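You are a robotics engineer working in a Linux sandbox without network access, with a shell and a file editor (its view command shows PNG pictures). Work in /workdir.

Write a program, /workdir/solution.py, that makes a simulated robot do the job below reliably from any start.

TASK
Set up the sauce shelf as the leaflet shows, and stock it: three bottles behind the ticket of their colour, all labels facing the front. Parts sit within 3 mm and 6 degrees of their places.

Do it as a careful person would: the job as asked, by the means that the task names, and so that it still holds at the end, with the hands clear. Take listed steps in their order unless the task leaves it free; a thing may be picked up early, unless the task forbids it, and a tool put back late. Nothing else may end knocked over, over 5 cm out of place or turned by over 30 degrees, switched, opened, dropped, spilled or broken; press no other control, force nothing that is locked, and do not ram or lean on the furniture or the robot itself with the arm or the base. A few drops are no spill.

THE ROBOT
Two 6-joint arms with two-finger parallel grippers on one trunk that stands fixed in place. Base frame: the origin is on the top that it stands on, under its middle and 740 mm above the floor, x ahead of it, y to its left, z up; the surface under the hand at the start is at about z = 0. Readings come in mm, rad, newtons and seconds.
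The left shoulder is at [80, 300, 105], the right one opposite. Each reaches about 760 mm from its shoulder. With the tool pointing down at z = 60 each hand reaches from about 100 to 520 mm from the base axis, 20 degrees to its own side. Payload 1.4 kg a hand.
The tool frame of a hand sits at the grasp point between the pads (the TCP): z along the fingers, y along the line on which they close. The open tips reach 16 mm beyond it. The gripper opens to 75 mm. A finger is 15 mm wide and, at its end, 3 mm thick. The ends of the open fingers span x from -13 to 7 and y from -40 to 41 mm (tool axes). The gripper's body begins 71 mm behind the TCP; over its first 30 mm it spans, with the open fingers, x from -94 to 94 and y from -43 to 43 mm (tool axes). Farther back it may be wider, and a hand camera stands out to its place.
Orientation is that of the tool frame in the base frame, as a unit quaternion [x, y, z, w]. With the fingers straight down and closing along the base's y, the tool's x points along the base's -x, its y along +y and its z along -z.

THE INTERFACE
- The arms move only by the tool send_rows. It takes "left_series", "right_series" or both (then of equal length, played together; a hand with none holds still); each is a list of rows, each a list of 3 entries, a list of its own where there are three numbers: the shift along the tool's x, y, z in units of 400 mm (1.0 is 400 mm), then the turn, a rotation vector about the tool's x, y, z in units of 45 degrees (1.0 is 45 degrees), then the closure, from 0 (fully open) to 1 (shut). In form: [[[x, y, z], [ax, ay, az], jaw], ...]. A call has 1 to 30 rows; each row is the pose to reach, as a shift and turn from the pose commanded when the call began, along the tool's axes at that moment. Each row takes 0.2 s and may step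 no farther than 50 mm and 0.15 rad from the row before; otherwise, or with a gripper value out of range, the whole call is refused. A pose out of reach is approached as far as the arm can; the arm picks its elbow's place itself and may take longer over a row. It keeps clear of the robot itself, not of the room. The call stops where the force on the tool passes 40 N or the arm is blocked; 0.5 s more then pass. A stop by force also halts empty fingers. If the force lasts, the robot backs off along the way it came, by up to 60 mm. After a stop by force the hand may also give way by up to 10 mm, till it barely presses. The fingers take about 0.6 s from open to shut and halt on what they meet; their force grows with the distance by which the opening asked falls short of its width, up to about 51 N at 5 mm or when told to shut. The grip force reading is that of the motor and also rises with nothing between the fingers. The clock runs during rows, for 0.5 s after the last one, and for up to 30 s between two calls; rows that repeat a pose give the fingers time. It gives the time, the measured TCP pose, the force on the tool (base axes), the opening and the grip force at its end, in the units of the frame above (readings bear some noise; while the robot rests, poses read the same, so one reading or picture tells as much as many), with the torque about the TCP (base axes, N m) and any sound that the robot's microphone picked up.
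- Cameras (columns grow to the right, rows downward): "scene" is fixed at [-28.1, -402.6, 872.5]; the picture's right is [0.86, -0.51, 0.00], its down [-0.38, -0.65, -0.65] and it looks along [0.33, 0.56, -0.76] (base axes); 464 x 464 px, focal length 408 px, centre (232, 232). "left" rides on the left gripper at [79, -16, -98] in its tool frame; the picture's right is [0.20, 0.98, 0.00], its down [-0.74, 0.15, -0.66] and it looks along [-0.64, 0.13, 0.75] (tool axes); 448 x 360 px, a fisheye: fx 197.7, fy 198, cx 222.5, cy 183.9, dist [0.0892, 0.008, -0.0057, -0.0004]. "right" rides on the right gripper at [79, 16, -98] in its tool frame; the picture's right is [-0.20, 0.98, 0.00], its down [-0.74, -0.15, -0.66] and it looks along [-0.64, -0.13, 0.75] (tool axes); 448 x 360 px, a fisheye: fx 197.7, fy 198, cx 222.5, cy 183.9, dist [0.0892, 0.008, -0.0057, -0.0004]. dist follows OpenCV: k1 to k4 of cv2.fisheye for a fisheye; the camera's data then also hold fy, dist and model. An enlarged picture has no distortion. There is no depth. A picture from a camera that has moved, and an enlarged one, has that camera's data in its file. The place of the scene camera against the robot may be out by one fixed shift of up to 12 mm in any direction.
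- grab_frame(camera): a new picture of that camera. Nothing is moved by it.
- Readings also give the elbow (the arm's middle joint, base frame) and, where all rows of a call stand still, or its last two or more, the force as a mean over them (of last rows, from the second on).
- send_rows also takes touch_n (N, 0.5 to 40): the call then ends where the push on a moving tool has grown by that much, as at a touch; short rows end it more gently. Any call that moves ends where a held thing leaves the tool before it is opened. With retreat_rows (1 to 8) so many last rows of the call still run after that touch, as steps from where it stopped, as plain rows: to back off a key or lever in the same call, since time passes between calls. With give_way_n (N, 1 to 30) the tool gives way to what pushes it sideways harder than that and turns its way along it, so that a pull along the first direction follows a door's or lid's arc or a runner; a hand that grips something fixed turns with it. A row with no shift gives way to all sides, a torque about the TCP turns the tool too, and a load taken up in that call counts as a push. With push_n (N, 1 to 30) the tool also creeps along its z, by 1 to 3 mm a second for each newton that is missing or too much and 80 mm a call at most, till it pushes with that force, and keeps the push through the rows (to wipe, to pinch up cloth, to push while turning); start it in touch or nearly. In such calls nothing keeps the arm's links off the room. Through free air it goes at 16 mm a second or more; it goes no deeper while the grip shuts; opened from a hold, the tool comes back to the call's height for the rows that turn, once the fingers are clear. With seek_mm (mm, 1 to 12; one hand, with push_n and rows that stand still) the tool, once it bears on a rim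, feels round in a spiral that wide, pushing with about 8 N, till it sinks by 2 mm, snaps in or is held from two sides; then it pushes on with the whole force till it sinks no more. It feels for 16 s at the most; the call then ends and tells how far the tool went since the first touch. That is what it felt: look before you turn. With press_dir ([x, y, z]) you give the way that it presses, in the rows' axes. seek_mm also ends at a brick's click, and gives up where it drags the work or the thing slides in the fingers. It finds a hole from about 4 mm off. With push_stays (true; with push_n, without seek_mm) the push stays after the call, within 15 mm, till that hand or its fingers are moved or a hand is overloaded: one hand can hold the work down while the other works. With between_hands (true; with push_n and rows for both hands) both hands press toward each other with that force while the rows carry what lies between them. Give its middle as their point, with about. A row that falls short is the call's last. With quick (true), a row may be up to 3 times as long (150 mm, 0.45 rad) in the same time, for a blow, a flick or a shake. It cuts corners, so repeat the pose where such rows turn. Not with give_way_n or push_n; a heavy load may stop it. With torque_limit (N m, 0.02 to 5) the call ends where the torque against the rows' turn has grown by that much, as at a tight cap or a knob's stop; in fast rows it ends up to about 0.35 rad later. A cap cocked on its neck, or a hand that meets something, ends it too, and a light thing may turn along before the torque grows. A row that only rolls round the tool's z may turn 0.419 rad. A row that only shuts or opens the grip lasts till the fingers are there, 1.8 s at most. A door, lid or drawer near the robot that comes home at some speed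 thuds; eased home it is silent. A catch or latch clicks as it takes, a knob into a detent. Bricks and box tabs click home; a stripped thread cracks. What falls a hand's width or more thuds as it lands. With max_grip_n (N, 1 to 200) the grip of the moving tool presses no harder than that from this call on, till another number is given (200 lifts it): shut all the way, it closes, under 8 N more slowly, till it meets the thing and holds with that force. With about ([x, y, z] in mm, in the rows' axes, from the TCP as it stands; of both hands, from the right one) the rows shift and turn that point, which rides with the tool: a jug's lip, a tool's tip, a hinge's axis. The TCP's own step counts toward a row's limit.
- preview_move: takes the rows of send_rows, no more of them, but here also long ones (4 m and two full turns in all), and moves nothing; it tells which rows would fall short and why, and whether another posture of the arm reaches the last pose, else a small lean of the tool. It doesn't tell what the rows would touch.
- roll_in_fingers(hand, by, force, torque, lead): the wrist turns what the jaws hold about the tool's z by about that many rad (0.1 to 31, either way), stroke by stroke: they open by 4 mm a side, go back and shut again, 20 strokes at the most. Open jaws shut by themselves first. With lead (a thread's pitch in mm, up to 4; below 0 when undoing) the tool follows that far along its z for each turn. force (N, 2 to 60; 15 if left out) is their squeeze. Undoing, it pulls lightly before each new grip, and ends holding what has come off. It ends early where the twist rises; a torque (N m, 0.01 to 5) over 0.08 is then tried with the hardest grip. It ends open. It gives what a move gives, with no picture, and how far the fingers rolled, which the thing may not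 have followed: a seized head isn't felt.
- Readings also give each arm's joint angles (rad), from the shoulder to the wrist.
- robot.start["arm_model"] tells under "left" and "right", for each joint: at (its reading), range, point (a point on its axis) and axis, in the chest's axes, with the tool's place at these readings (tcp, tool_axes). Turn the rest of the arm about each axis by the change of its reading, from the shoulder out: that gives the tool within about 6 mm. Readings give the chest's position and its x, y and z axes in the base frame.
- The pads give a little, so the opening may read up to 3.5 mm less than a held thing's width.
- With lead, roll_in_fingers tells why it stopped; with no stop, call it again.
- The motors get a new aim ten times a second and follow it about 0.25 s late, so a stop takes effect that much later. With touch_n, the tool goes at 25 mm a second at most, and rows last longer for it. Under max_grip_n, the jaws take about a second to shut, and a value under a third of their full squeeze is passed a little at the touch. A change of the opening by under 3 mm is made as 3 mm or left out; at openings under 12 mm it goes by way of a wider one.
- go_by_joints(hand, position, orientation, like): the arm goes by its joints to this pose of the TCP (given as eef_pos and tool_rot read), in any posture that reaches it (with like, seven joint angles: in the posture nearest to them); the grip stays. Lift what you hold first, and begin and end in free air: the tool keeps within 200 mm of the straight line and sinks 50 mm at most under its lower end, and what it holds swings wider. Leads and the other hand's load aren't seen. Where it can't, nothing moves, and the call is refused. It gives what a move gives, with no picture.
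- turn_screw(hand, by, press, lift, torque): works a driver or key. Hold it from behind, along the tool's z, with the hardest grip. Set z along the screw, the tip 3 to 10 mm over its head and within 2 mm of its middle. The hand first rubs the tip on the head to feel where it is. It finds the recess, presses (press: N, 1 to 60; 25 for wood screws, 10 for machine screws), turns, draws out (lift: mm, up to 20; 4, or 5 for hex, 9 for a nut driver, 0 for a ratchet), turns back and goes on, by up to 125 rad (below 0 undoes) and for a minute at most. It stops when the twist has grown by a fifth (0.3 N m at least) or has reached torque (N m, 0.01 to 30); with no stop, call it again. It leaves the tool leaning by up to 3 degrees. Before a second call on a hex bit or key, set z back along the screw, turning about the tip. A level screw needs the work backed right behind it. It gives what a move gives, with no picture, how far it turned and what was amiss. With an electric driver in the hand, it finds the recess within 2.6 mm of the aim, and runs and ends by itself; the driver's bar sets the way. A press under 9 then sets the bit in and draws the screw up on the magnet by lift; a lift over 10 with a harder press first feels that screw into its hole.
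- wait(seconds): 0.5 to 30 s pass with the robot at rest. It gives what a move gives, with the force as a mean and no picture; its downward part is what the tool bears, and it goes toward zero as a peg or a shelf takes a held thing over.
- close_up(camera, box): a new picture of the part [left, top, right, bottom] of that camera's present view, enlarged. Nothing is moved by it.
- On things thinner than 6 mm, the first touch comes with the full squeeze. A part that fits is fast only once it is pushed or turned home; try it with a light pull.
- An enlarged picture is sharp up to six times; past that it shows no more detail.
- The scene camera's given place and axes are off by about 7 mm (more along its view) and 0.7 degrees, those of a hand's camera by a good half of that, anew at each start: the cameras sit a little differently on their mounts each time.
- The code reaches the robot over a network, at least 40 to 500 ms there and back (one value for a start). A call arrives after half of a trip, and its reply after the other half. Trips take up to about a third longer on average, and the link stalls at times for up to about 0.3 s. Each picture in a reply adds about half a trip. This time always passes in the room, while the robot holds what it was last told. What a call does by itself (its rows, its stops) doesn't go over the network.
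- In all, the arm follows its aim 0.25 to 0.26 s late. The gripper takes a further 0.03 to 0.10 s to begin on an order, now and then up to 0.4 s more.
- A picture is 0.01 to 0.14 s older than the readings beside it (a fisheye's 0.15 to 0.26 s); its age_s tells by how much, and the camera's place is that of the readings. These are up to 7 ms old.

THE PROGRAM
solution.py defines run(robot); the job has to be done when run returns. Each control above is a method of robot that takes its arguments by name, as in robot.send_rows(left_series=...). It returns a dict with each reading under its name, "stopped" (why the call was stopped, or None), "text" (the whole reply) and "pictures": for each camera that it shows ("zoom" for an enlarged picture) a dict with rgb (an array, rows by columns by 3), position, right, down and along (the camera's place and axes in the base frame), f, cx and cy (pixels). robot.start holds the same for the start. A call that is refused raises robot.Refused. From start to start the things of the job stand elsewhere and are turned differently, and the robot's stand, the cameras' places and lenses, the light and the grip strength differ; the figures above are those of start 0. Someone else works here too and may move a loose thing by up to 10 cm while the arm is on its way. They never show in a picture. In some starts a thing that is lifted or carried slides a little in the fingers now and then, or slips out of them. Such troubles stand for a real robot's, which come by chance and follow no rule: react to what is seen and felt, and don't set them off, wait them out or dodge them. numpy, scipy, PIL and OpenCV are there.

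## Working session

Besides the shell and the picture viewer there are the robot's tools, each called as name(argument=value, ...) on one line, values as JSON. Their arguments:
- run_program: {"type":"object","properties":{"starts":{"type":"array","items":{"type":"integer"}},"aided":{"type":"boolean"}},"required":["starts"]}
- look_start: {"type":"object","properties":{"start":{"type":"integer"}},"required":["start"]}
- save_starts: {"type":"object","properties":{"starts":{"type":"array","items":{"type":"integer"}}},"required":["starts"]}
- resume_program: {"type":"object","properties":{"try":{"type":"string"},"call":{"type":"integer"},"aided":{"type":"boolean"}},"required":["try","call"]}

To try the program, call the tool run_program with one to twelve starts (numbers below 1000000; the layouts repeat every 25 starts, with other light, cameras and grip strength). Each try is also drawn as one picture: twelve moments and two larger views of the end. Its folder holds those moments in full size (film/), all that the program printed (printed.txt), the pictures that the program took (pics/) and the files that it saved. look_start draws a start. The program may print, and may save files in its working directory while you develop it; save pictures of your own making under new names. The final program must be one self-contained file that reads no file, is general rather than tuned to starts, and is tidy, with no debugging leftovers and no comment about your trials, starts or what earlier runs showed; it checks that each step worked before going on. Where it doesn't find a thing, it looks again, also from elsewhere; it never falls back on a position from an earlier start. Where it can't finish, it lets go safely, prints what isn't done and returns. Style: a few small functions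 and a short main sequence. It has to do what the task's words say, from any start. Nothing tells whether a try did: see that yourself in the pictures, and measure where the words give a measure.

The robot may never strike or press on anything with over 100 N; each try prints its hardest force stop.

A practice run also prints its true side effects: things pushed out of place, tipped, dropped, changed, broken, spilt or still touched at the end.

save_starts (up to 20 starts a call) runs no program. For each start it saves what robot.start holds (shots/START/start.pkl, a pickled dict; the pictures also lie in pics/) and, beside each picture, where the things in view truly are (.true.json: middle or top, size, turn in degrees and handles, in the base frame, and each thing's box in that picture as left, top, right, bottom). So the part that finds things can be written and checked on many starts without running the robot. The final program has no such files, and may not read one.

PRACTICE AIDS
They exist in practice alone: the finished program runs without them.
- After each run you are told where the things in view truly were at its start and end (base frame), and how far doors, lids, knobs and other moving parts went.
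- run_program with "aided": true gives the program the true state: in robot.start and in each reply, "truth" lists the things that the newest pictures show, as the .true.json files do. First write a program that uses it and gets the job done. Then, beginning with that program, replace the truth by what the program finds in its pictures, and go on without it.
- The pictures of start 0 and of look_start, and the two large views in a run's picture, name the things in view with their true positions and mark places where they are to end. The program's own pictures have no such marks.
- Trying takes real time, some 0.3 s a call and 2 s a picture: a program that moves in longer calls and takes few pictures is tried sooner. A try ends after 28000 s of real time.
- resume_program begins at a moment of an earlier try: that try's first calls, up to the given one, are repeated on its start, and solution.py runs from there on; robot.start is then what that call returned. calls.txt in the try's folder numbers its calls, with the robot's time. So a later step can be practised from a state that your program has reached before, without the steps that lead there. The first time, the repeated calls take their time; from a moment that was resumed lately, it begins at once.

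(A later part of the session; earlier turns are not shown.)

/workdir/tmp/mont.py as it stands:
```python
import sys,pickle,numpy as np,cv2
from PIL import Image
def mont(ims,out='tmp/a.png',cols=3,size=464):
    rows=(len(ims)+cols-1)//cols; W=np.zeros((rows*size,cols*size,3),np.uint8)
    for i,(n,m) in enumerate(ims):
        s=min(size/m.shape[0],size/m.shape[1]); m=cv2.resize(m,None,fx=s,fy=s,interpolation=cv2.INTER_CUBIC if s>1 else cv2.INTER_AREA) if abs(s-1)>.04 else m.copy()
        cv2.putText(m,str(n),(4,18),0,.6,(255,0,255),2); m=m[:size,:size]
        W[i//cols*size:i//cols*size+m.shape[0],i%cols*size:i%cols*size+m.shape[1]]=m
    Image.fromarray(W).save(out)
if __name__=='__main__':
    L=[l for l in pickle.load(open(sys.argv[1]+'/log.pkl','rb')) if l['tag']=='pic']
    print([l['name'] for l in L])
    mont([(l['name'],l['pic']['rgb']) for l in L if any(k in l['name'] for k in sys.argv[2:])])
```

```bash
cd /workdir && cat src/body.py src/room.py
```

```text
from sight import *

PLAY = np.array([0.003, 0.002, 0.002, 0.003, 0.004, 0.003])
JITTER = np.array([0.001, 0.0006, 0.0006, 0.0008, 0.0015, 0.001])


def finger_balls():
    """Spheres (x, y from the pad's face, z, radius) that fill one finger."""
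    rows = []
    for h in (-14, -7, 0, 8, 17, 28, 40, 52, 62):
        r = np.interp(h, (-16, 0, 40, 55), (1.6, 3, 7, 14))
        far = np.interp(h, (-16, 28, 47, 55), (-4, -45, -70, -93))
        rows += [(x, r, -h, r) for x in np.linspace(8 - r, far + r, max(2, round((8 - far) / max(9, 1.7 * r))))]
    return np.array(rows)


FINGER = finger_balls()
PALM = np.array([(x, y, -82, 15) for x in (-80, -55, -29, -3) for y in (-30, -10, 10, 30)])
NECK = np.array([(-44, 0, -h, 31) for h in (112, 140, 168)])
BRACKET = np.array([(89, 18, -111, 19), (62, 11, -122, 14), (36, 6, -127, 13), (8, 2, -127, 14)])
LINKS = ((0, 1, 6, 40), (1, 2, 6, 38), (2, 3, 2, 36), (3, 4, 2, 37))
GROUPS = np.cumsum([len(FINGER)] * 2 + [len(PALM), len(NECK), len(BRACKET)] + [n for _, _, n, _ in LINKS[:-1]])


def balls(side, q, gap):
    """Centres and radii of spheres that fill the arm and its gripper."""
    T, points = chain(side, q)
    finger, mirror = FINGER + [0, gap / 2, 0, 0], np.array([1, -1, 1, 1])
    hand = np.vstack([finger, finger * mirror, PALM, NECK, BRACKET * mirror if side == "left" else BRACKET])
    centres, radii = [carry(T, hand[:, :3])], [hand[:, 3]]
    for a, b, count, radius in LINKS:
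        share = np.arange(1, count + 1)[:, None] / count
        centres.append(points[..., a, None, :] * (1 - share) + points[..., b, None, :] * share)
        radii.append(np.full(count, radius))
    return np.concatenate(centres, -2), np.concatenate(radii)


def camera_pose(data):
    axes = Rotation.from_matrix(np.array([data["right"], data["down"], data["along"]]).T)
    return pose(data["position"], axes.as_matrix())


class Arm:
    """What is known of one arm: its readings and, from the belief, where it truly is."""

    def __init__(self, belief, side, start):
        self.belief, self.side, self.held = belief, side, None
        self.offset, self.play = belief.add(rad([0.6, 0.6, 0.7, 2.8, 2.3, 2.3])), belief.add(PLAY)
        self.base = belief.add(np.full(3, 3.0))
        # The readings are about right for the TCP straight ahead, whatever the wrist's errors.
        ahead = ik(side, pose(BASE[side] + [340, 0, 120], DOWN))[0]
        self.lever = -DOWN @ jacobian(side, ahead)[:3] * [0, 0, 0, 1, 1, 1]
        self.read = joints_of(side, start[side + "_joint angles"])
        self.command, self.opening = self.read, 75.0
        self.take(start)
        mount = inv(fk(side, self.read)) @ camera_pose(start["pictures"][side])
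        self.camera = Frame(belief, self, mount, spread(5, 0.45))

    def take(self, reply):
        read = joints_of(self.side, reply[self.side + "_joint angles"])
        moved = abs(read - self.read).max()
        if moved > 0.0015:
            keep = np.exp(-moved / 0.25)
            self.belief.fade(self.play, keep, np.hypot(PLAY * np.sqrt(1 - keep ** 2), JITTER))
            self.belief.fade(self.offset, 1.0, np.full(6, 0.0008 * np.sqrt(moved)))
        self.read, self.gap = read, reply[self.side + "_finger_gap"]

    @property
    def error(self):
        return self.belief.x[self.offset] + self.belief.x[self.play]

    @property
    def q(self):
        return self.read + self.error

    @property
    def shift(self):
        return self.belief.x[self.base] + self.lever @ self.belief.x[self.offset]

    @property
    def T(self):
        return self.fk(self.q)

    def fk(self, q):
        return pose(self.shift) @ fk(self.side, q)

    def ik(self, T):
        q, margin = ik(self.side, pose(-self.shift) @ T)
        read = q - self.belief.x[self.offset]
        return q, np.minimum(margin + 0.04, np.minimum(read - LOW, HIGH - read).min(-1))

    def balls(self, q, gap):
        centres, radii = balls(self.side, q, gap)
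        return centres + self.shift, radii

    def screws(self):
        S = np.zeros((6, len(self.belief.x)))
        S[:, self.offset] = S[:, self.play] = adjoint(self.T) @ jacobian(self.side, self.q)
        S[:3, self.offset] += self.lever
        S[:3, self.base] = np.eye(3)
        return S


ON_BENCH = np.array([1, 1, 0, 0, 0, 1])
SEATED = spread((0.4, 0.4, 0.2), (1.5, 0.1, 0.3))


class Cell:
    """The work cell as far as it is known, and the cameras that tell about it."""

    def __init__(self, robot):
        self.robot, self.belief, self.rng = robot, Belief(), np.random.default_rng(1)
        self.arms = {side: Arm(self.belief, side, robot.start) for side in BASE}
        self.cameras = {side: arm.camera for side, arm in self.arms.items()}
        self.cameras["scene"] = Frame(self.belief, None, camera_pose(robot.start["pictures"]["scene"]), spread(10, 0.8))
        for camera in self.cameras.values():
            camera.white = np.full(3, 200.0)
        self.things, self.bounds = [], {}

    def add(self, shape, parent, local, sigma):
        self.things.append(Frame(self.belief, parent, local, sigma, shape))
        return self.things[-1]

    def take(self, reply):
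        for arm in self.arms.values():
            arm.take(reply)
        return reply

    def snap(self, name, box=None):
        reply = self.robot.grab_frame(camera=name) if box is None else self.robot.close_up(camera=name, box=box)
        picture = Picture(reply["pictures"][name if box is None else "zoom"], self.cameras[name])
        picture.read = self.arms[name].read if name in self.arms else None
        for side, arm in self.arms.items():
            picture.mask(BASE[side] + np.array([[0, 0, 20], [0, 0, 110]]), np.array([60.0, 60.0]))
            centres, radii = arm.balls(arm.q, arm.gap)
            for i, group in enumerate(np.split(np.arange(len(radii)), GROUPS)):
                if side != name or i < 4:
                    picture.mask(centres[group], radii[group] + (1.5 if side == name else 10))
        return picture

    def zoom(self, picture, points):
        """An enlarged picture of these points, by the camera that has just taken the other."""
        uv, size = picture.see(points), np.array(picture.rgb.shape[1::-1])
        low, high = np.clip(uv.min(0) - 12, 0, size - 60), np.clip(uv.max(0) + 12, 60, size)
        side = min(max(*(high - low), 76), size.min())
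        corner = np.clip((low + high - side) / 2, 0, size - side).astype(int)
        name = next(name for name, camera in self.cameras.items() if camera is picture.camera)
        return self.snap(name, [*corner.tolist(), *(corner + int(side)).tolist()])

    def other(self, arm):
        return next(other for other in self.arms.values() if other is not arm)

    def remove(self, thing):
        self.things = [t for t in self.things if t not in self.family(thing)]

    def named(self, *words):
        return [t for t in self.things if any(word in t.shape.name for word in words)]

    def family(self, thing):
        """A thing and all that sits on it."""
        return [thing] + [t for child in self.things if child.parent is thing for t in self.family(child)]

    def spots_of(self, thing):
        return np.vstack([np.c_[carry(inv(thing.T) @ t.T, t.shape.spots[:, :3]), t.shape.spots[:, 3:]]
                          for t in self.family(thing)])

    def match(self, picture, thing, whole=False):
        """Looks for a thing, or for it and all on it, near where it is believed to be."""
        C, A = self.belief.between(picture.camera, thing)
        doubt = root(A @ self.belief.P @ A.T)
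        back = inv(thing.T)
        around = {t: back @ t.T for t in self.things}
        S = self.spots_of(thing)
        S = S[picture.shows(picture.project(carry(C, S[:, :3])))]
        if len(S) > 12 and np.median(norm(pixel_motion(picture, C, S[:, :3])[1] @ doubt)) > 4.5:
            C, doubt = match_colours(picture, S, C, doubt, self.rng)
        return match_edges(picture, self.family(thing) if whole else [thing], C, doubt, around, self.rng)

    def locate(self, picture, thing, whole=False, share=0.6, count=20):
        """Refines the belief by a thing's edges in a new picture; tells whether they were found."""
        match = self.match(picture, thing, whole)
        if match.count < count or match.share < share:
            return False
        self.belief.update(picture.camera, thing, match.C, match.H, match.b)
        picture.T = picture.camera.T
        return True
from body import *

# For each sphere of an arm: the room that it needs, and how much any further room counts.
SIZES = np.diff([0, *GROUPS, GROUPS[-1] + LINKS[-1][2]])
NEED, WORTH = np.repeat([[2, 2, 8, 10, 8, 14, 14, 12, 12], [1, 1, 1, 1, 1, 6, 2, 1, 1]], SIZES, 1)
FAR, APART = 25.0, 34.0
SWING = np.array([400.0, 400.0, 350.0, 220.0, 180.0, 120.0])
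Load = namedtuple("Load", "shape in_hand")


def from_boxes(local, half, radius):
    """How far points, given from the middles of boxes, lie from them."""
    out = abs(local) - half
    side = norm(np.maximum(out[..., :2] + radius[..., None], 0)) - radius
    return np.hypot(np.maximum(side, 0), np.maximum(out[..., 2], 0))


def distances(points, T, boxes):
    """How far points lie from the nearest of the boxes at pose T."""
    return from_boxes(carry(inv(T), points)[..., None, :] - boxes[:, :3], boxes[:, 3:6], boxes[:, 6]).min(-1)


def from_segment(points, a, b):
    along = (b - a)[..., None, :]
    points = points - a[..., None, :]
    share = np.clip((points * along).sum(-1) / (along * along).sum(-1), 0, 1)
    return norm(points - share[..., None] * along)


def outline(shape):
    points = shape.edges[:, :3]
    return points[np.unique(np.round(points / 16), axis=0, return_index=True)[1]]


def arm_boxes(arm, q):
    """An arm as an obstacle to the other one."""
    centres, radii = arm.balls(q, arm.opening)
    keep = np.r_[0:GROUPS[1]:5, GROUPS[1]:len(radii)]
    radii = radii[keep] + np.where(keep < GROUPS[1], 14, APART)
    return np.eye(4), np.c_[centres[keep], radii, radii, 0.85 * radii, radii]


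class Room:
    """Tells how much room an arm has to spare in the cell as it is now."""

    def __init__(self, cell, arm, gap, load=None, skip=(), other_at=None):
        self.arm, self.gap, self.load = arm, gap, load
        self.points = carry(load.in_hand, outline(load.shape)) if load else np.zeros((0, 3))
        other = cell.other(arm)
        solids = [(t.T, t.shape.boxes) for t in cell.things if t not in skip and t is not arm.held]
        solids += [*cell.bounds.values(), arm_boxes(other, other.q if other_at is None else other_at)]
        self.axes = np.vstack([np.tile(T[:3, :3], (len(boxes), 1, 1)) for T, boxes in solids])
        self.middle = np.vstack([carry(T, boxes[:, :3]) for T, boxes in solids])
        self.size = np.vstack([boxes[:, 3:] for _, boxes in solids])
        self.reach = (abs(self.axes) @ self.size[:, :3, None])[..., 0] + FAR

    def __call__(self, Q):
        return np.concatenate([np.zeros(0)] + [self.spare(Q[i:i + 40]) for i in range(0, len(Q), 40)])

    def spare(self, Q):
        centres, radii = self.arm.balls(Q, self.gap)
        centres = np.concatenate([centres, carry(self.arm.fk(Q), self.points)], 1)
        radii, worth = np.pad(radii + NEED, (0, len(self.points))), np.r_[WORTH, np.ones(len(self.points))]
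        room = np.minimum(centres[..., 2] - radii, FAR)
        low, high = centres.min(0) - radii[:, None], centres.max(0) + radii[:, None]
        ball, solid = (abs((low + high)[:, None] / 2 - self.middle) < (high - low)[:, None] / 2 + self.reach).all(2).nonzero()
        if len(ball):
            local = (centres[:, ball].swapaxes(0, 1) - self.middle[solid, None]) @ self.axes[solid]
            far = from_boxes(local, self.size[solid, None, :3], self.size[solid, 3:]) - radii[ball, None]
            balls_near, first = np.unique(ball, return_index=True)
            room[:, balls_near] = np.minimum(room[:, balls_near], np.minimum.reduceat(far, first).T)
        own, hand = chain(self.arm.side, Q)[1], np.r_[:GROUPS[4], len(NEED):len(radii)]
        for a, b, radius in ((own[:, 0] * [1, 1, 0], own[:, 0], 50), (own[:, 0], own[:, 1], 45)):
            room[:, hand] = np.minimum(room[:, hand], from_segment(centres[:, hand], a, b) - radii[hand] - radius)
        return (room * worth).min(1)


def way_length(a, b):
    return norm((a - b) * SWING)


def route(room, start, end, rng, efforts=(250, 700)):
    """Joint positions that lead from start to end with room to spare, or None."""
    arm, ends = room.arm, np.array([start, end])
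    at_ends = np.minimum(room(ends) - 1.5, 4.0)

    def free(Q):
        fits = room(Q) >= np.minimum((at_ends + 0.15 * way_length(Q[:, None], ends)).min(1), 18.0)
        if room.load:
            upright = (arm.fk(np.vstack([ends, Q])) @ room.load.in_hand)[:, 2, 2]
            fits &= upright[2:] > min(0.75, upright[:2].min() - 0.1)
        return fits

    def joined(a, b):
        Q = np.linspace(a, b, int(way_length(a, b) / 10) + 2)
        return free(Q[1::5]).all() and free(Q).all()

    if joined(start, end):
        return [end]
    for count in efforts:
        along = np.clip(rng.uniform(-0.5, 1.5, (count, 1)), 0, 1)
        noise = rng.normal([0, -0.7, -0.1, 0.2, 0, 0], 0.8, (count, 6)) * rng.uniform(0.04, 0.5, (count, 1))
        nodes = np.clip(start + along * (end - start) + noise, LOW + 0.06 + arm.error, HIGH - 0.06 + arm.error)
        nodes = nodes[arm.ik(arm.fk(nodes))[1] > 0.03]
        nodes = np.vstack([ends, nodes[free(nodes)][:count // 4]])
        cost, known = way_length(nodes[:, None], nodes) + 40, set()
        for _ in range(count // 2):
            before = dijkstra(csr_matrix(cost), indices=0, return_predecessors=True)[1]
            if before[1] < 0:
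                break
            path = [1]
            while path[0]:
                path.insert(0, before[path[0]])
            for i, j in zip(path, path[1:]):
                if (i, j) not in known and not joined(nodes[i], nodes[j]):
                    cost[i, j] = cost[j, i] = 0
                    for k in (i, j):
                        cost[k] *= 1.02 ** (k > 1)
                    break
                known.add((i, j))
            else:
                return list(nodes[path[1:]])
    return None
```

```bash
cd /workdir && cat src/motion.py src/survey.py tmp/m1.py
```

```text
from room import *

STIFFNESS = np.array([80.0, 80.0, 80.0, 10.0, 10.0, 10.0]) * 1000
PARKED = {"left": np.array([1.0, -0.3, 1.47, 1.42, 0, 0]), "right": np.array([-1.0, -0.3, 1.47, 1.42, 0, 0])}


class Setback(Exception):
    """A step did not work out."""


def load_of(arm):
    return Load(arm.held.shape, arm.held.on_parent) if arm.held else None


def room_of(cell, arm, skip=()):
    return Room(cell, arm, max(arm.gap, arm.opening), load_of(arm), skip)


def commands_for(arm, Q):
    """The commands that bring the soft joints to Q, with what the hand carries."""
    commands = Q - arm.error
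    if arm.held:
        middle = arm.held.on_parent @ [*arm.held.shape.boxes[0, :3], 1]
        heights = (fk(arm.side, Q[..., None, :] + 1e-4 * np.eye(7, 6, -1)) @ middle)[..., 2]
        commands = commands + WEIGHTS.get(arm.held.shape.name, 0.0) * (heights[..., 1:] - heights[..., :1]) * 1e4 / STIFFNESS
    return commands


def jump(cell, arm, command):
    T = fk(arm.side, command)
    cell.take(cell.robot.go_by_joints(hand=arm.side, position=T[:3, 3].tolist(), like=joints_to(arm.side, command.tolist()),
                                      orientation=Rotation.from_matrix(T[:3, :3]).as_quat().tolist()))
    arm.command = command


def play(cell, arm, commands):
    """Sends commanded joint angles as rows."""
    commands = np.clip(commands, LOW + 0.002, HIGH - 0.002)
    for chunk in np.split(commands, range(22, len(commands), 22)):
        steps = [untwist(T) for T in inv(fk(arm.side, arm.command)) @ fk(arm.side, chunk)]
        rows = [[(x[:3] / 400).tolist(), (x[3:] / rad(45)).tolist(), 1 - arm.opening / 75] for x in steps]
        reply = cell.take(cell.robot.send_rows(**{arm.side + "_series": rows}))
        arm.command = chunk[-1]
        if reply["stopped"] or "out of reach" in reply["text"]:
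            arm.command = np.clip(arm.read, LOW + 0.002, HIGH - 0.002)
            with contextlib.suppress(cell.robot.Refused):
                jump(cell, arm, arm.command)
            raise Setback(f"the {arm.side} arm stopped short ({reply['stopped'] or 'out of reach'})")


def grip(cell, arm, opening, rows=1):
    arm.opening = float(opening)
    play(cell, arm, [arm.command] * rows)


def follow(cell, arm, path, mm=36.0):
    """Moves through joint positions, so many mm a row, with a soft start and end."""
    path = [arm.q, *path]
    dense = np.vstack([np.linspace(a, b, 2 + int(way_length(a, b) / 5)) for a, b in zip(path, path[1:])])
    T = fk(arm.side, dense)
    turned = Rotation.from_matrix((inv(T[:-1]) @ T[1:])[:, :3, :3]).magnitude()
    done = np.r_[0, np.cumsum(np.maximum(norm(np.diff(T[:, :3, 3], axis=0)) / mm, turned / 0.115))]
    count = int(done[-1] + 3)
    pace = np.cumsum(np.minimum(np.minimum(np.arange(count), np.arange(count)[::-1]) * 0.35 + 0.3, 1))
    share = np.r_[pace / pace[-1], 1]
    Q = np.array([np.interp(share * done[-1], done, column) for column in dense.T]).T
    strain = arm.command - commands_for(arm, arm.q)
    play(cell, arm, commands_for(arm, Q) + strain * (1 - share[:, None]))


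def straight(start, end):
    x = untwist(inv(start) @ end)
    return [start @ twist(x * share) for share in np.linspace(0, 1, 2 + int(norm(x[:3]) / 10))[1:]]


def glide(cell, arm, *poses, mm=14.0):
    """Moves the tool along straight lines."""
    poses = [arm.T, *poses]
    Q, margin = arm.ik(np.array([T for a, b in zip(poses, poses[1:]) for T in straight(a, b)]))
    if margin.min() < -0.03:
        raise Setback(f"a pose is out of the {arm.side} arm's reach")
    follow(cell, arm, Q, mm)


def settle(cell, arm, T, points=((0, 0, 0), (50, 0, 0)), within=1.0, tries=3):
    """Leans on the joints' friction until these points of the tool are where they are at pose T."""
    goal = arm.ik(T)[0]
    for _ in range(tries):
        if (norm(carry(T, points) - carry(arm.T, points)) < within).all():
            return
        free = commands_for(arm, goal)
        play(cell, arm, [free + np.clip(arm.command + goal - arm.q - free, -0.035, 0.035)])


def travel(cell, arm, q, skip=()):
    path = route(room_of(cell, arm, skip), arm.q, q, cell.rng)
    if path is None:
        raise Setback(f"no free way for the {arm.side} arm")
    follow(cell, arm, path)


def park(cell, arm):
    if abs(arm.read - PARKED[arm.side]).max() > 0.06:
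        travel(cell, arm, PARKED[arm.side] + arm.error)


def rise(cell, arm):
    """Takes the arm from where it starts up and back, before anything is known of the bench."""
    pan, start = arm.read[0], fk(arm.side, arm.read)[:3, 3]
    jump(cell, arm, ik(arm.side, pose(start + [0, 0, 45], tool_axes(pan, 0.15)))[0])
    glide(cell, arm, pose(start + [0, 0, 145], tool_axes(pan, 0.65)), mm=30)
    follow(cell, arm, [np.r_[pan, PARKED[arm.side][1:]]])


def viewpoints(cell, arm, point, distance, liking):
    """Free joint positions from which the hand's camera sees a point, the best first."""
    pan = np.arctan2(*(point - BASE[arm.side])[1::-1])
    Q = cell.rng.uniform([pan - 0.9, -1.0, 0.6, 0.2, -0.9, -1.9], [pan + 0.9, 1.2, 2.7, 1.45, 0.9, 1.9], (30000, 6))
    Q = Q[((Q - arm.error > LOW + 0.06) & (Q - arm.error < HIGH - 0.06)).all(1)]
    T = arm.fk(Q)
    eyes = (T @ arm.camera.on_parent)[:, :3, 3]
    rays, far = point - eyes, norm(point - eyes)
    facing = (T[:, :3, :3] @ [-0.35, 0, 0.937] * rays).sum(1) / far
    score = 10 * facing - abs(far - distance) / 120 + liking(Q, rays / far[:, None])
    Q = Q[np.argsort(-score + 9 * (facing < 0.9))[:400]]
    return Q[room_of(cell, arm)(Q) > 12]


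def look_from(cell, arm, point, distance=260, liking=lambda Q, rays: -rays[:, 2]):
    """Takes the hand to where its camera sees the point well."""
    park(cell, cell.other(arm))
    for q in viewpoints(cell, arm, np.asarray(point, float), distance, liking)[:4]:
        path = route(room_of(cell, arm), arm.q, q, cell.rng, (250,))
        if path is not None:
            follow(cell, arm, path)
            return True
    return False
from motion import *

ALL_YAWS = rad(np.arange(0, 360, 5))


def fixed(*boxes):
    return np.eye(4), np.array(boxes)


def corners_of(thing):
    return carry(thing.T, outline(thing.shape))


def middle_of(thing):
    return at(thing.T, thing.shape.boxes[0, :3])


def nearest_arm(cell, point):
    return min(cell.arms.values(), key=lambda arm: norm(point - BASE[arm.side]))


def taken_by(things, margin):
    """A test of which points of the bench lie on or near these things."""
    def taken(points):
        near = [distances(points + [0, 0, 10], t.T, t.shape.boxes) < margin for t in things]
        return np.any(near + [norm(points - base) < 80 for base in (*BASE.values(), 0)], 0)
    return taken


def sweep(cell):
    """Raises both arms and pans them over the bench; returns the pictures."""
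    for arm in cell.arms.values():
        rise(cell, arm)
    pictures = []
    for arm in (cell.arms["right"], cell.arms["left"]):
        follow(cell, cell.other(arm), [PARKED[cell.other(arm).side]])
        for share in (-0.9, -0.2, 0.4, 1.0):
            follow(cell, arm, [PARKED[arm.side] * [share, 1, 1, 1, 1, 1]])
            pictures.append(cell.snap(arm.side))
            if arm.side == "left" and share in (-0.9, 1.0):
                pictures.append(cell.snap("scene"))
    return pictures


def redraw(cell, pictures):
    """Brings the places that pictures were taken from up to date with the belief."""
    for picture in pictures:
        arm = picture.camera.parent
        hand = arm.fk(picture.read + cell.belief.x[arm.offset]) if arm else np.eye(4)
        picture.T = hand @ picture.camera.on_parent


def best_turn(cell, picture, thing, T, turns, sigma):
    """Tries the thing at T in several turns, and takes the one whose edges fit the picture."""
    shares = []
    for yaw in turns:
        thing.put(None, T @ flat(0, 0, yaw), ON_BENCH * sigma)
        match = cell.match(picture, thing, whole=True)
        shares.append(match.share * (match.count > 40))
    thing.put(None, T @ flat(0, 0, turns[np.argmax(shares)]), ON_BENCH * sigma)
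    return cell.locate(picture, thing, whole=True)


def find_block(cell, pictures, thing, turns, sigma, middle=(300, 150), span=560):
    """Finds the deck, the rack or the ticket holder by its colours, and makes sure by a close look."""
    others = [t for t in cell.things if t not in cell.family(thing) and t.parent is None and t.T[2, 3] > -1]
    for _, T in likely_places(pictures, cell.spots_of(thing), middle, span, ALL_YAWS, 6, 3, 90, taken_by(others, 12)):
        thing.put(None, T, ON_BENCH * sigma)
        arm = nearest_arm(cell, T[:3, 3])
        for distance in (260, 320):
            if look_from(cell, arm, middle_of(thing), distance):
                pictures.append(cell.snap(arm.side))
                if best_turn(cell, pictures[-1], thing, T, turns, sigma):
                    return
    raise Setback(f"the {thing.shape.name} was not found")


def calibrate(cell, arm, pictures):
    """Learns the arm's joint errors and camera mount from views of the deck with the wrist bent each way."""
    for wrist in ((0.0, 0.0), (0.5, 1.2), (-0.5, 1.2), (-0.5, -1.2), (0.5, -1.2), (0.0, 0.0)):
        if look_from(cell, arm, middle_of(cell.deck), 280, lambda Q, rays: -rays[:, 2] - abs(Q[:, 4:] - wrist).sum(1)):
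            pictures.append(cell.snap(arm.side))
            if cell.locate(pictures[-1], cell.deck):
                cell.locate(pictures[-1], cell.rack, whole=True, count=150)


def find_leaflet(cell, pictures):
    """Finds the leaflet, which tells where the room ends."""
    middle = cell.deck.T[:2, 3] + [200, 0]
    (_, T), = likely_places(pictures, LEAFLET.spots, middle, 200, rad(np.arange(-120, -59, 3)), 6)
    stand = LEAFLET.boxes + [0, -8, 0, 5, 0, 0, 0]
    beside = LEAFLET.boxes + [850, 0, 0, 280, 0, 0, 0]
    cell.bounds["leaflet"] = T, stand
    cell.bounds["next leaflet"] = flat(max(T[0, 3], 530), T[1, 3], -np.pi / 2), beside
    cell.bounds["back wall"] = fixed(box((T[0, 3] + 160, -900, 0), (1400, 1400, 900)))


def away(cell, shape):
    """A thing that is yet to be found."""
    return cell.add(shape, None, flat(0, 0, 0, -900), np.zeros(6))


def find_fixtures(cell, pictures):
    cell.bounds["mast"] = fixed(box((-65, -50, 0), (50, 50, 700), 50))
    cell.bounds["unseen"] = fixed(box((170, -900, 0), (900, 900, 130)), box((60, -200, 0), (200, 220, 130)))
    cell.bounds["leaflet"] = fixed(box((500, -900, 0), (900, 900, 260)))
    cell.deck, cell.rack, cell.holder = (away(cell, shape) for shape in (DECK, RACK, HOLDER))
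    for y in IN_RACK["divider"]:
        cell.add(DIVIDER, cell.rack, flat(0, y, 0, RACK_TOP), SEATED)
    for shape, z in ((FENCE, RACK_TOP), (HEADER, 5.0), (BOARD, RACK_TOP)):
        cell.add(shape, cell.rack, flat(0, IN_RACK[shape.name], 0, z), SEATED)
    for x in IN_HOLDER:
        cell.add(ANY_TICKET, cell.holder, flat(x, 0, 0, HOLDER_TOP), SEATED)
    (_, T), = likely_places(pictures, cell.spots_of(cell.rack), (300, 200), 560, ALL_YAWS, 8)
    cell.rack.put(None, T, ON_BENCH * spread(15, 4))
    cell.bounds["side wall"] = fixed(box((-600, at(T, (0, IN_RACK["board"], 0))[1] + 165, 0), (1400, 1400, 900)))
    find_block(cell, pictures, cell.deck, rad([0, 90, 180, 270]), spread(15, 4))
    find_leaflet(cell, pictures)
    find_block(cell, pictures, cell.rack, [0.0, np.pi], spread(15, 4))
    for arm in cell.arms.values():
        calibrate(cell, arm, pictures)
    cell.locate(cell.snap("scene"), cell.deck)
    redraw(cell, pictures)
    find_leaflet(cell, pictures)
    find_block(cell, pictures, cell.holder, [0.0], spread(5, 3))
def run(robot):
    cell = Cell(robot)
    pictures = sweep(cell)
    find_fixtures(cell, pictures)
    say("leaflet", cell.bounds["leaflet"][0][:2, 3], np.degrees(yaw_of(cell.bounds["leaflet"][0])))
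    cell.zoom(pictures[-1], np.vstack([corners_of(cell.holder), corners_of(cell.holder) + [0, 0, 35]]))
    n = cell.holder.T[:3, 1] * np.sign(cell.holder.T[0, 1]); arm = nearest_arm(cell, cell.holder.T[:3, 3])
    if look_from(cell, arm, middle_of(cell.holder), 240, lambda Q, rays: 2 * rays @ n):
        p = cell.snap(arm.side); cell.locate(p, cell.holder, whole=True); pictures.append(p)
        cell.zoom(p, np.vstack([corners_of(t) for t in cell.family(cell.holder)]))
    y = cell.deck.T[1, 3]
    for side, p in (("left", (300, y - 180, 100)), ("right", (330, y - 300, 100)), ("right", (480, y - 280, 100))):
        if look_from(cell, cell.arms[side], p, 230): pictures.append(cell.snap(side))
    redraw(cell, pictures)
    found = []
    for c in BOTTLES:
        f = likely_places(pictures, BOTTLES[c].spots, (400, y - 200), 380, [0.0], 3, 4, 45, taken_by([cell.deck, cell.rack, cell.holder], 20))
        say(c, [(round(float(s), 2), T[:2, 3].round()) for s, T in f]); found += [(c, T) for s, T in f[:3]]
    for c, T in found: cell.add(BOTTLES[c], None, T, spread((5, 5, 0), (0, 0, 0)))
    del cell.bounds['unseen']; cell.bounds['kit'] = fixed(box((170, -900, 0), (900, 900, 118)))
    for b in sorted(cell.named("bottle"), key=lambda b: -b.T[1, 3]):
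        arm = nearest_arm(cell, b.T[:3, 3] - [0, 40, 0]); w = cell.rng.normal(0, 1, 2)
        if look_from(cell, arm, at(b.T, (0, 0, 90)), 200, lambda Q, rays: -rays[:, 2] * 0.5 + 0.4 * rays[:, :2] @ w):
            cell.zoom(cell.snap(arm.side), corners_of(b))
run = _wrap(run)
```

```bash
cd /workdir; cat tmp/recorder.py tmp/log.py tmp/dev.py build.py; ls runs tmp
```

```text
# ---- development only
import pickle as _pk, time as _tm, sys as _sys, traceback as _tb
_LOG = open("log.pkl", "wb")
_N = [0, 0.0]
_SAY = open("say.txt", "w")
def _state(cell):
    ix = {id(t): i for i, t in enumerate(cell.things)}
    fr = lambda f: dict(part=f.part, local=f.local, name=f.shape.name if f.shape else None, white=getattr(f, "white", None),
                        extra={k: v for k, v in vars(f).items() if k not in ("belief", "shape", "part", "parent", "local", "white")},
                        parent=None if f.parent is None else getattr(f.parent, "side", ix.get(id(f.parent))))
    return dict(x=cell.belief.x.copy(), P=cell.belief.P.copy(), things=[fr(t) for t in cell.things], cams={k: fr(c) for k, c in cell.cameras.items()},
                bounds=dict(cell.bounds), arms={s: dict(read=a.read, gap=a.gap, command=a.command, opening=a.opening, held=ix.get(id(a.held))) for s, a in cell.arms.items()})
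def _dump(**k):
    _pk.dump(dict(k, call=_N[0], clock=_N[1]), _LOG); _LOG.flush()
def say(*a):
    print(f"[{_N[0]} {_N[1]:.0f}s c{_tm.process_time():.0f}]", *a, flush=True, file=_SAY)
class _Rec:
    def __init__(s, robot):
        s.r, s.start, s.Refused, s.last = robot, robot.start, robot.Refused, None
        _dump(kind="start", reply=dict(robot.start))
    def __getattr__(s, name):
        def call(**k):
            _N[0] += 1
            r = getattr(s.r, name)(**k); _N[1] = r.get("clock", _N[1]); s.last = r
            _dump(kind="call", name=name, args=k, reply={a: b for a, b in r.items() if a != "pictures"})
            if r.get("stopped") or "out of reach" in r["text"]: say("STOP", r.get("stopped"), [l for l in r["text"].split("\n") if "reach" in l])
            if "sound" in r["text"] or "heard" in r["text"]: say("SOUND", [l for l in r["text"].split("\n") if "sound" in l or "heard" in l])
            return r
        return call
_init, _snap, _locate, _match = Cell.__init__, Cell.snap, Cell.locate, Cell.match
def _i(s, robot): _init(s, _Rec(robot)); _CELL.append(s)
_CELL = []
def _s(s, name, box=None):
    p = _snap(s, name, box); r = s.robot.last
    _dump(kind="snap", cam=name, box=box, data=r["pictures"][name if box is None else "zoom"], truth=r.get("truth"), state=_state(s), by=[f.name for f in _tb.extract_stack()[-5:-1]])
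    return p
def _m(s, *a, **k): s.last = _match(s, *a, **k); return s.last
def _l(s, picture, thing, *a, **k):
    before = inv(picture.camera.T) @ thing.T; ok = _locate(s, picture, thing, *a, **k); e = untwist(inv(before) @ inv(picture.camera.T) @ thing.T)
    say("   locate", thing.shape.name, "ok" if ok else "NO", s.last.count, round(s.last.share, 2), e[:3].round(1), np.degrees(e[3:]).round(1)); return ok
Cell.__init__, Cell.snap, Cell.locate, Cell.match = _i, _s, _l, _m
np.set_printoptions(precision=2, suppress=True, linewidth=200)
def _wrap(run):
    def go(robot):
        try: run(robot)
        finally:
            if _CELL:
                _dump(kind="end", state=_state(_CELL[0]))
                for t in _CELL[0].things: say("END", t.shape.name, t.T[:3, 3].round(1), round(np.degrees(yaw_of(t.T)), 1))
    return go
if "run" in globals(): run = _wrap(run)
import pickle,sys,json,time,glob,os
sys.path[:0]=['/workdir/tmp','/workdir/src']
from dev import overlay,truth,xyy,true_frames,Image,mont
import importlib
for _m in 'survey bottles plan handle job'.split():
    if os.path.exists(f'/workdir/src/{_m}.py'): globals().update({k:v for k,v in vars(importlib.import_module(_m)).items() if not k.startswith('__')})
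SHAPES={s.name:s for s in [DECK,RACK,HOLDER,DIVIDER,FENCE,BOARD,HEADER,ANY_TICKET,*TICKETS.values(),*BOTTLES.values()]}
class Log:
    def __init__(s,run):
        run=run if '/' in run else glob.glob(f'/workdir/runs/{run}')[0]; s.run=run; s.L=[]; s.number=int(run.split('start')[-1].split('_')[0])
        with open(run+'/log.pkl','rb') as f:
            try:
                while True: s.L.append(pickle.load(f))
            except (EOFError,pickle.UnpicklingError): pass
        s.start=s.L[0]['reply']; s.snaps=[l for l in s.L if l['kind']=='snap']; s.calls={l['call']:l for l in s.L if l['kind']=='call'}
    def grab_frame(s,camera,**k): return {'pictures':{camera:s.now['data'],'zoom':s.now['data']}}
    close_up=grab_frame
    def cell(s,l):
        c=Cell(s); S=l['state']; c.belief.x,c.belief.P=S['x'].copy(),S['P'].copy(); c.bounds=dict(S['bounds'])
        for d in S['things']:
            f=Frame.__new__(Frame); f.belief,f.shape,f.part,f.local=c.belief,SHAPES[d['name']],d['part'],d['local']; vars(f).update(d['extra']); c.things.append(f)
        for f,d in zip(c.things,S['things']): f.parent=None if d['parent'] is None else c.arms[d['parent']] if isinstance(d['parent'],str) else c.things[d['parent']]
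        for k,d in S['cams'].items(): c.cameras[k].white=d['white']; c.cameras[k].local=d['local']; vars(c.cameras[k]).update(d['extra'])
        for k,d in S['arms'].items(): a=c.arms[k]; vars(a).update(d); a.held=None if d['held'] is None else c.things[d['held']]
        for n,sh in(('deck',DECK),('rack',RACK),('holder',HOLDER)): setattr(c,n,next((t for t in c.things if t.shape is sh),None))
        return c
    def at(s,l):
        if isinstance(l,int): l=min(s.snaps,key=lambda x:abs(x['call']-l))
        s.now=l; c=s.cell(l); return c,c.snap(l['cam'],l['box'])
    def end(s): return s.cell([l for l in s.L if 'state' in l][-1])
def show(run,calls,out='/workdir/tmp/a.png',cols=4,size=448,lines=True):
    G=Log(run); ims=[]
    for l in G.snaps:
        if calls[0]<=l['call']<=calls[1] if isinstance(calls,tuple) else l['call'] in calls:
            c,p=G.at(l); ims.append((l['call'],overlay(c,p,k=max(1,size//440),mask=False) if lines else p.rgb))
    mont(ims[:cols*4],out,cols=cols,size=size)
if __name__=='__main__':
    a=sys.argv[2]; calls=tuple(map(int,a.split('-'))) if '-' in a else list(map(int,a.split(',')))
    show(sys.argv[1],calls,cols=int(sys.argv[3]) if len(sys.argv)>3 else 4,size=int(sys.argv[4]) if len(sys.argv)>4 else 448,lines=len(sys.argv)<=5)
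import pickle,sys,json,time
sys.path.insert(0,'/workdir/tmp'); sys.path.insert(0,'/workdir/src')
from mont import mont
from body import *
from PIL import Image
np.set_printoptions(precision=2,suppress=True,linewidth=200)
def overlay(cell,pic,things=None,k=2,mask=True):
    im=cv2.resize(pic.rgb,None,fx=k,fy=k,interpolation=cv2.INTER_CUBIC)
    if mask:
        m=cv2.resize(pic.clear,None,fx=k,fy=k,interpolation=cv2.INTER_NEAREST); im[cv2.morphologyEx(m,cv2.MORPH_GRADIENT,np.ones((2,2)))>0]=(0,120,255)
    for t in things or cell.things:
        C=inv(pic.T)@t.T; others={o:inv(t.T)@o.T for o in cell.things}
        E=edges_in_view(pic,[t],C,others)
        if len(E):
            for u in (pic.project(carry(C,E[:,:3]))+.5)*k-.5: cv2.circle(im,tuple(np.int32(u*16)),12,(0,255,255),-1,cv2.LINE_AA,4)
    return im
class Old:
    def __init__(s,run,start):
        s.L=pickle.load(open(f'/workdir/runs/{run}/log.pkl','rb')); s.P=[l for l in s.L if l['tag']=='pic']
        last=None
        for l in s.L:
            if l['tag'] in('rows','jump'): last=l['r']
            if l['tag']=='pic': l['r']=dict(last,pictures={(l['cam'] if 'dist' in l['pic'] or l['pic']['cx']==232 else 'zoom'):l['pic']})
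        s.start=pickle.load(open(f'/workdir/shots/{start%25}/start.pkl','rb')); s.i=0
    def grab_frame(s,**k): return s.P[s.i]['r']
    close_up=grab_frame
    def snap(s,cell,i):
        s.i=i; l=s.P[i]; return cell.snap(l['cam'],[0] if 'zoom' in l['r']['pictures'] else None)
def truth(i):
    T={}
    for c in('scene','left','right'):
        for t in json.load(open(f'/workdir/shots/{i%25}/pics/000_{c}.true.json'))['things']: T[(t['name'],tuple(t['centre']))]=t
    return list(T.values())
def xyy(T): return np.r_[T[:2,3],np.degrees(yaw_of(T))].round(1)
def true_frames(st):
    th=truth(st); g=lambda n:[t for t in th if t['name']==n]; F=lambda t:flat(*t['centre'][:2],rad(t['yaw']))
    P=np.array([t['centre'][:2] for t in g('lane divider')+g('front fence')+g('header sign')+g('back board')]); ys=np.array([*IN_RACK['divider'],IN_RACK['fence'],IN_RACK['header'],IN_RACK['board']])
    y=turn(2,rad(g('back board')[0]['yaw']))[:2,1]; P=P[np.argsort(P@y)]
    d,o=np.polyfit(ys,P,1) if len(P)==7 else (y,P[-1]-y*ys[-1])
    return F(g('shelf deck')[0]),flat(*o,np.arctan2(-d[0],d[1]))
def fill_rack(cell,rack):
    S=lambda sh,y,z=RACK_TOP:cell.add(sh,rack,flat(0,y,0,z),SEATED)
    return [S(DIVIDER,y) for y in IN_RACK['divider']]+[S(FENCE,IN_RACK['fence']),S(HEADER,IN_RACK['header'],5),S(BOARD,IN_RACK['board'])]
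"""Concatenates src/*.py into solution.py.  python build.py [dev main_module]"""
import re, sys
ORDER = "geo shapes belief sight body room motion survey bottles plan handle job".split()
import os
def text(name):
    s = open(f"/workdir/src/{name}.py").read()
    return re.sub(r"^from (%s) import \*\n+" % "|".join(ORDER), "", s, flags=re.M).rstrip() + "\n"
parts = [text(n) for n in ORDER if os.path.exists(f"/workdir/src/{n}.py")]
head = open("/workdir/src/head.txt").read() if os.path.exists("/workdir/src/head.txt") else ""
out = head + "\n\n".join(parts)
if len(sys.argv) > 1:
    out += "\n\n" + open("/workdir/tmp/recorder.py").read()
    for extra in sys.argv[2:]:
        out += "\n\n" + open(extra).read()
open("/workdir/solution.py", "w").write(out)
print(len(out.splitlines()), "lines")
runs:
002_start1
004_start10
005_start0
006_start0
006_start25
006_start50
007_start0
008_start0
009_start0
009_start1
010_start1
010_start13
010_start50
010_start9
011_start11
011_start12
011_start15
011_start20
011_start22
011_start3
011_start7
011_start9
012_start1
012_start13
012_start9
013_start1
013_start9
014_start18
014_start2
015_start2
016_start14
016_start18
016_start19
016_start22
016_start3
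016_start4
016_start7
016_start8

tmp:
a.png
all.txt
b.png
cal.pkl
cal1.py
cal2.py
d1.py
d2.py
d3.py
deck0.py
dev.py
dim0.py
f1.py
fric.py
kin0.py
label.pkl
log.py
m1.py
meas.pkl
mont.py
p1.py
p2.py
p3.py
p4.py
p5.py
p6.py
p7.py
p8.py
p9.py
plan0.py
q1.py
q2.py
r1.py
recorder.py
s1.py
s2.py
s3.py
sheet.py
sheet0.png
sheet1.png
sheet2.png
t1.py
v1.py
v2.py
v3.py
world.py
```

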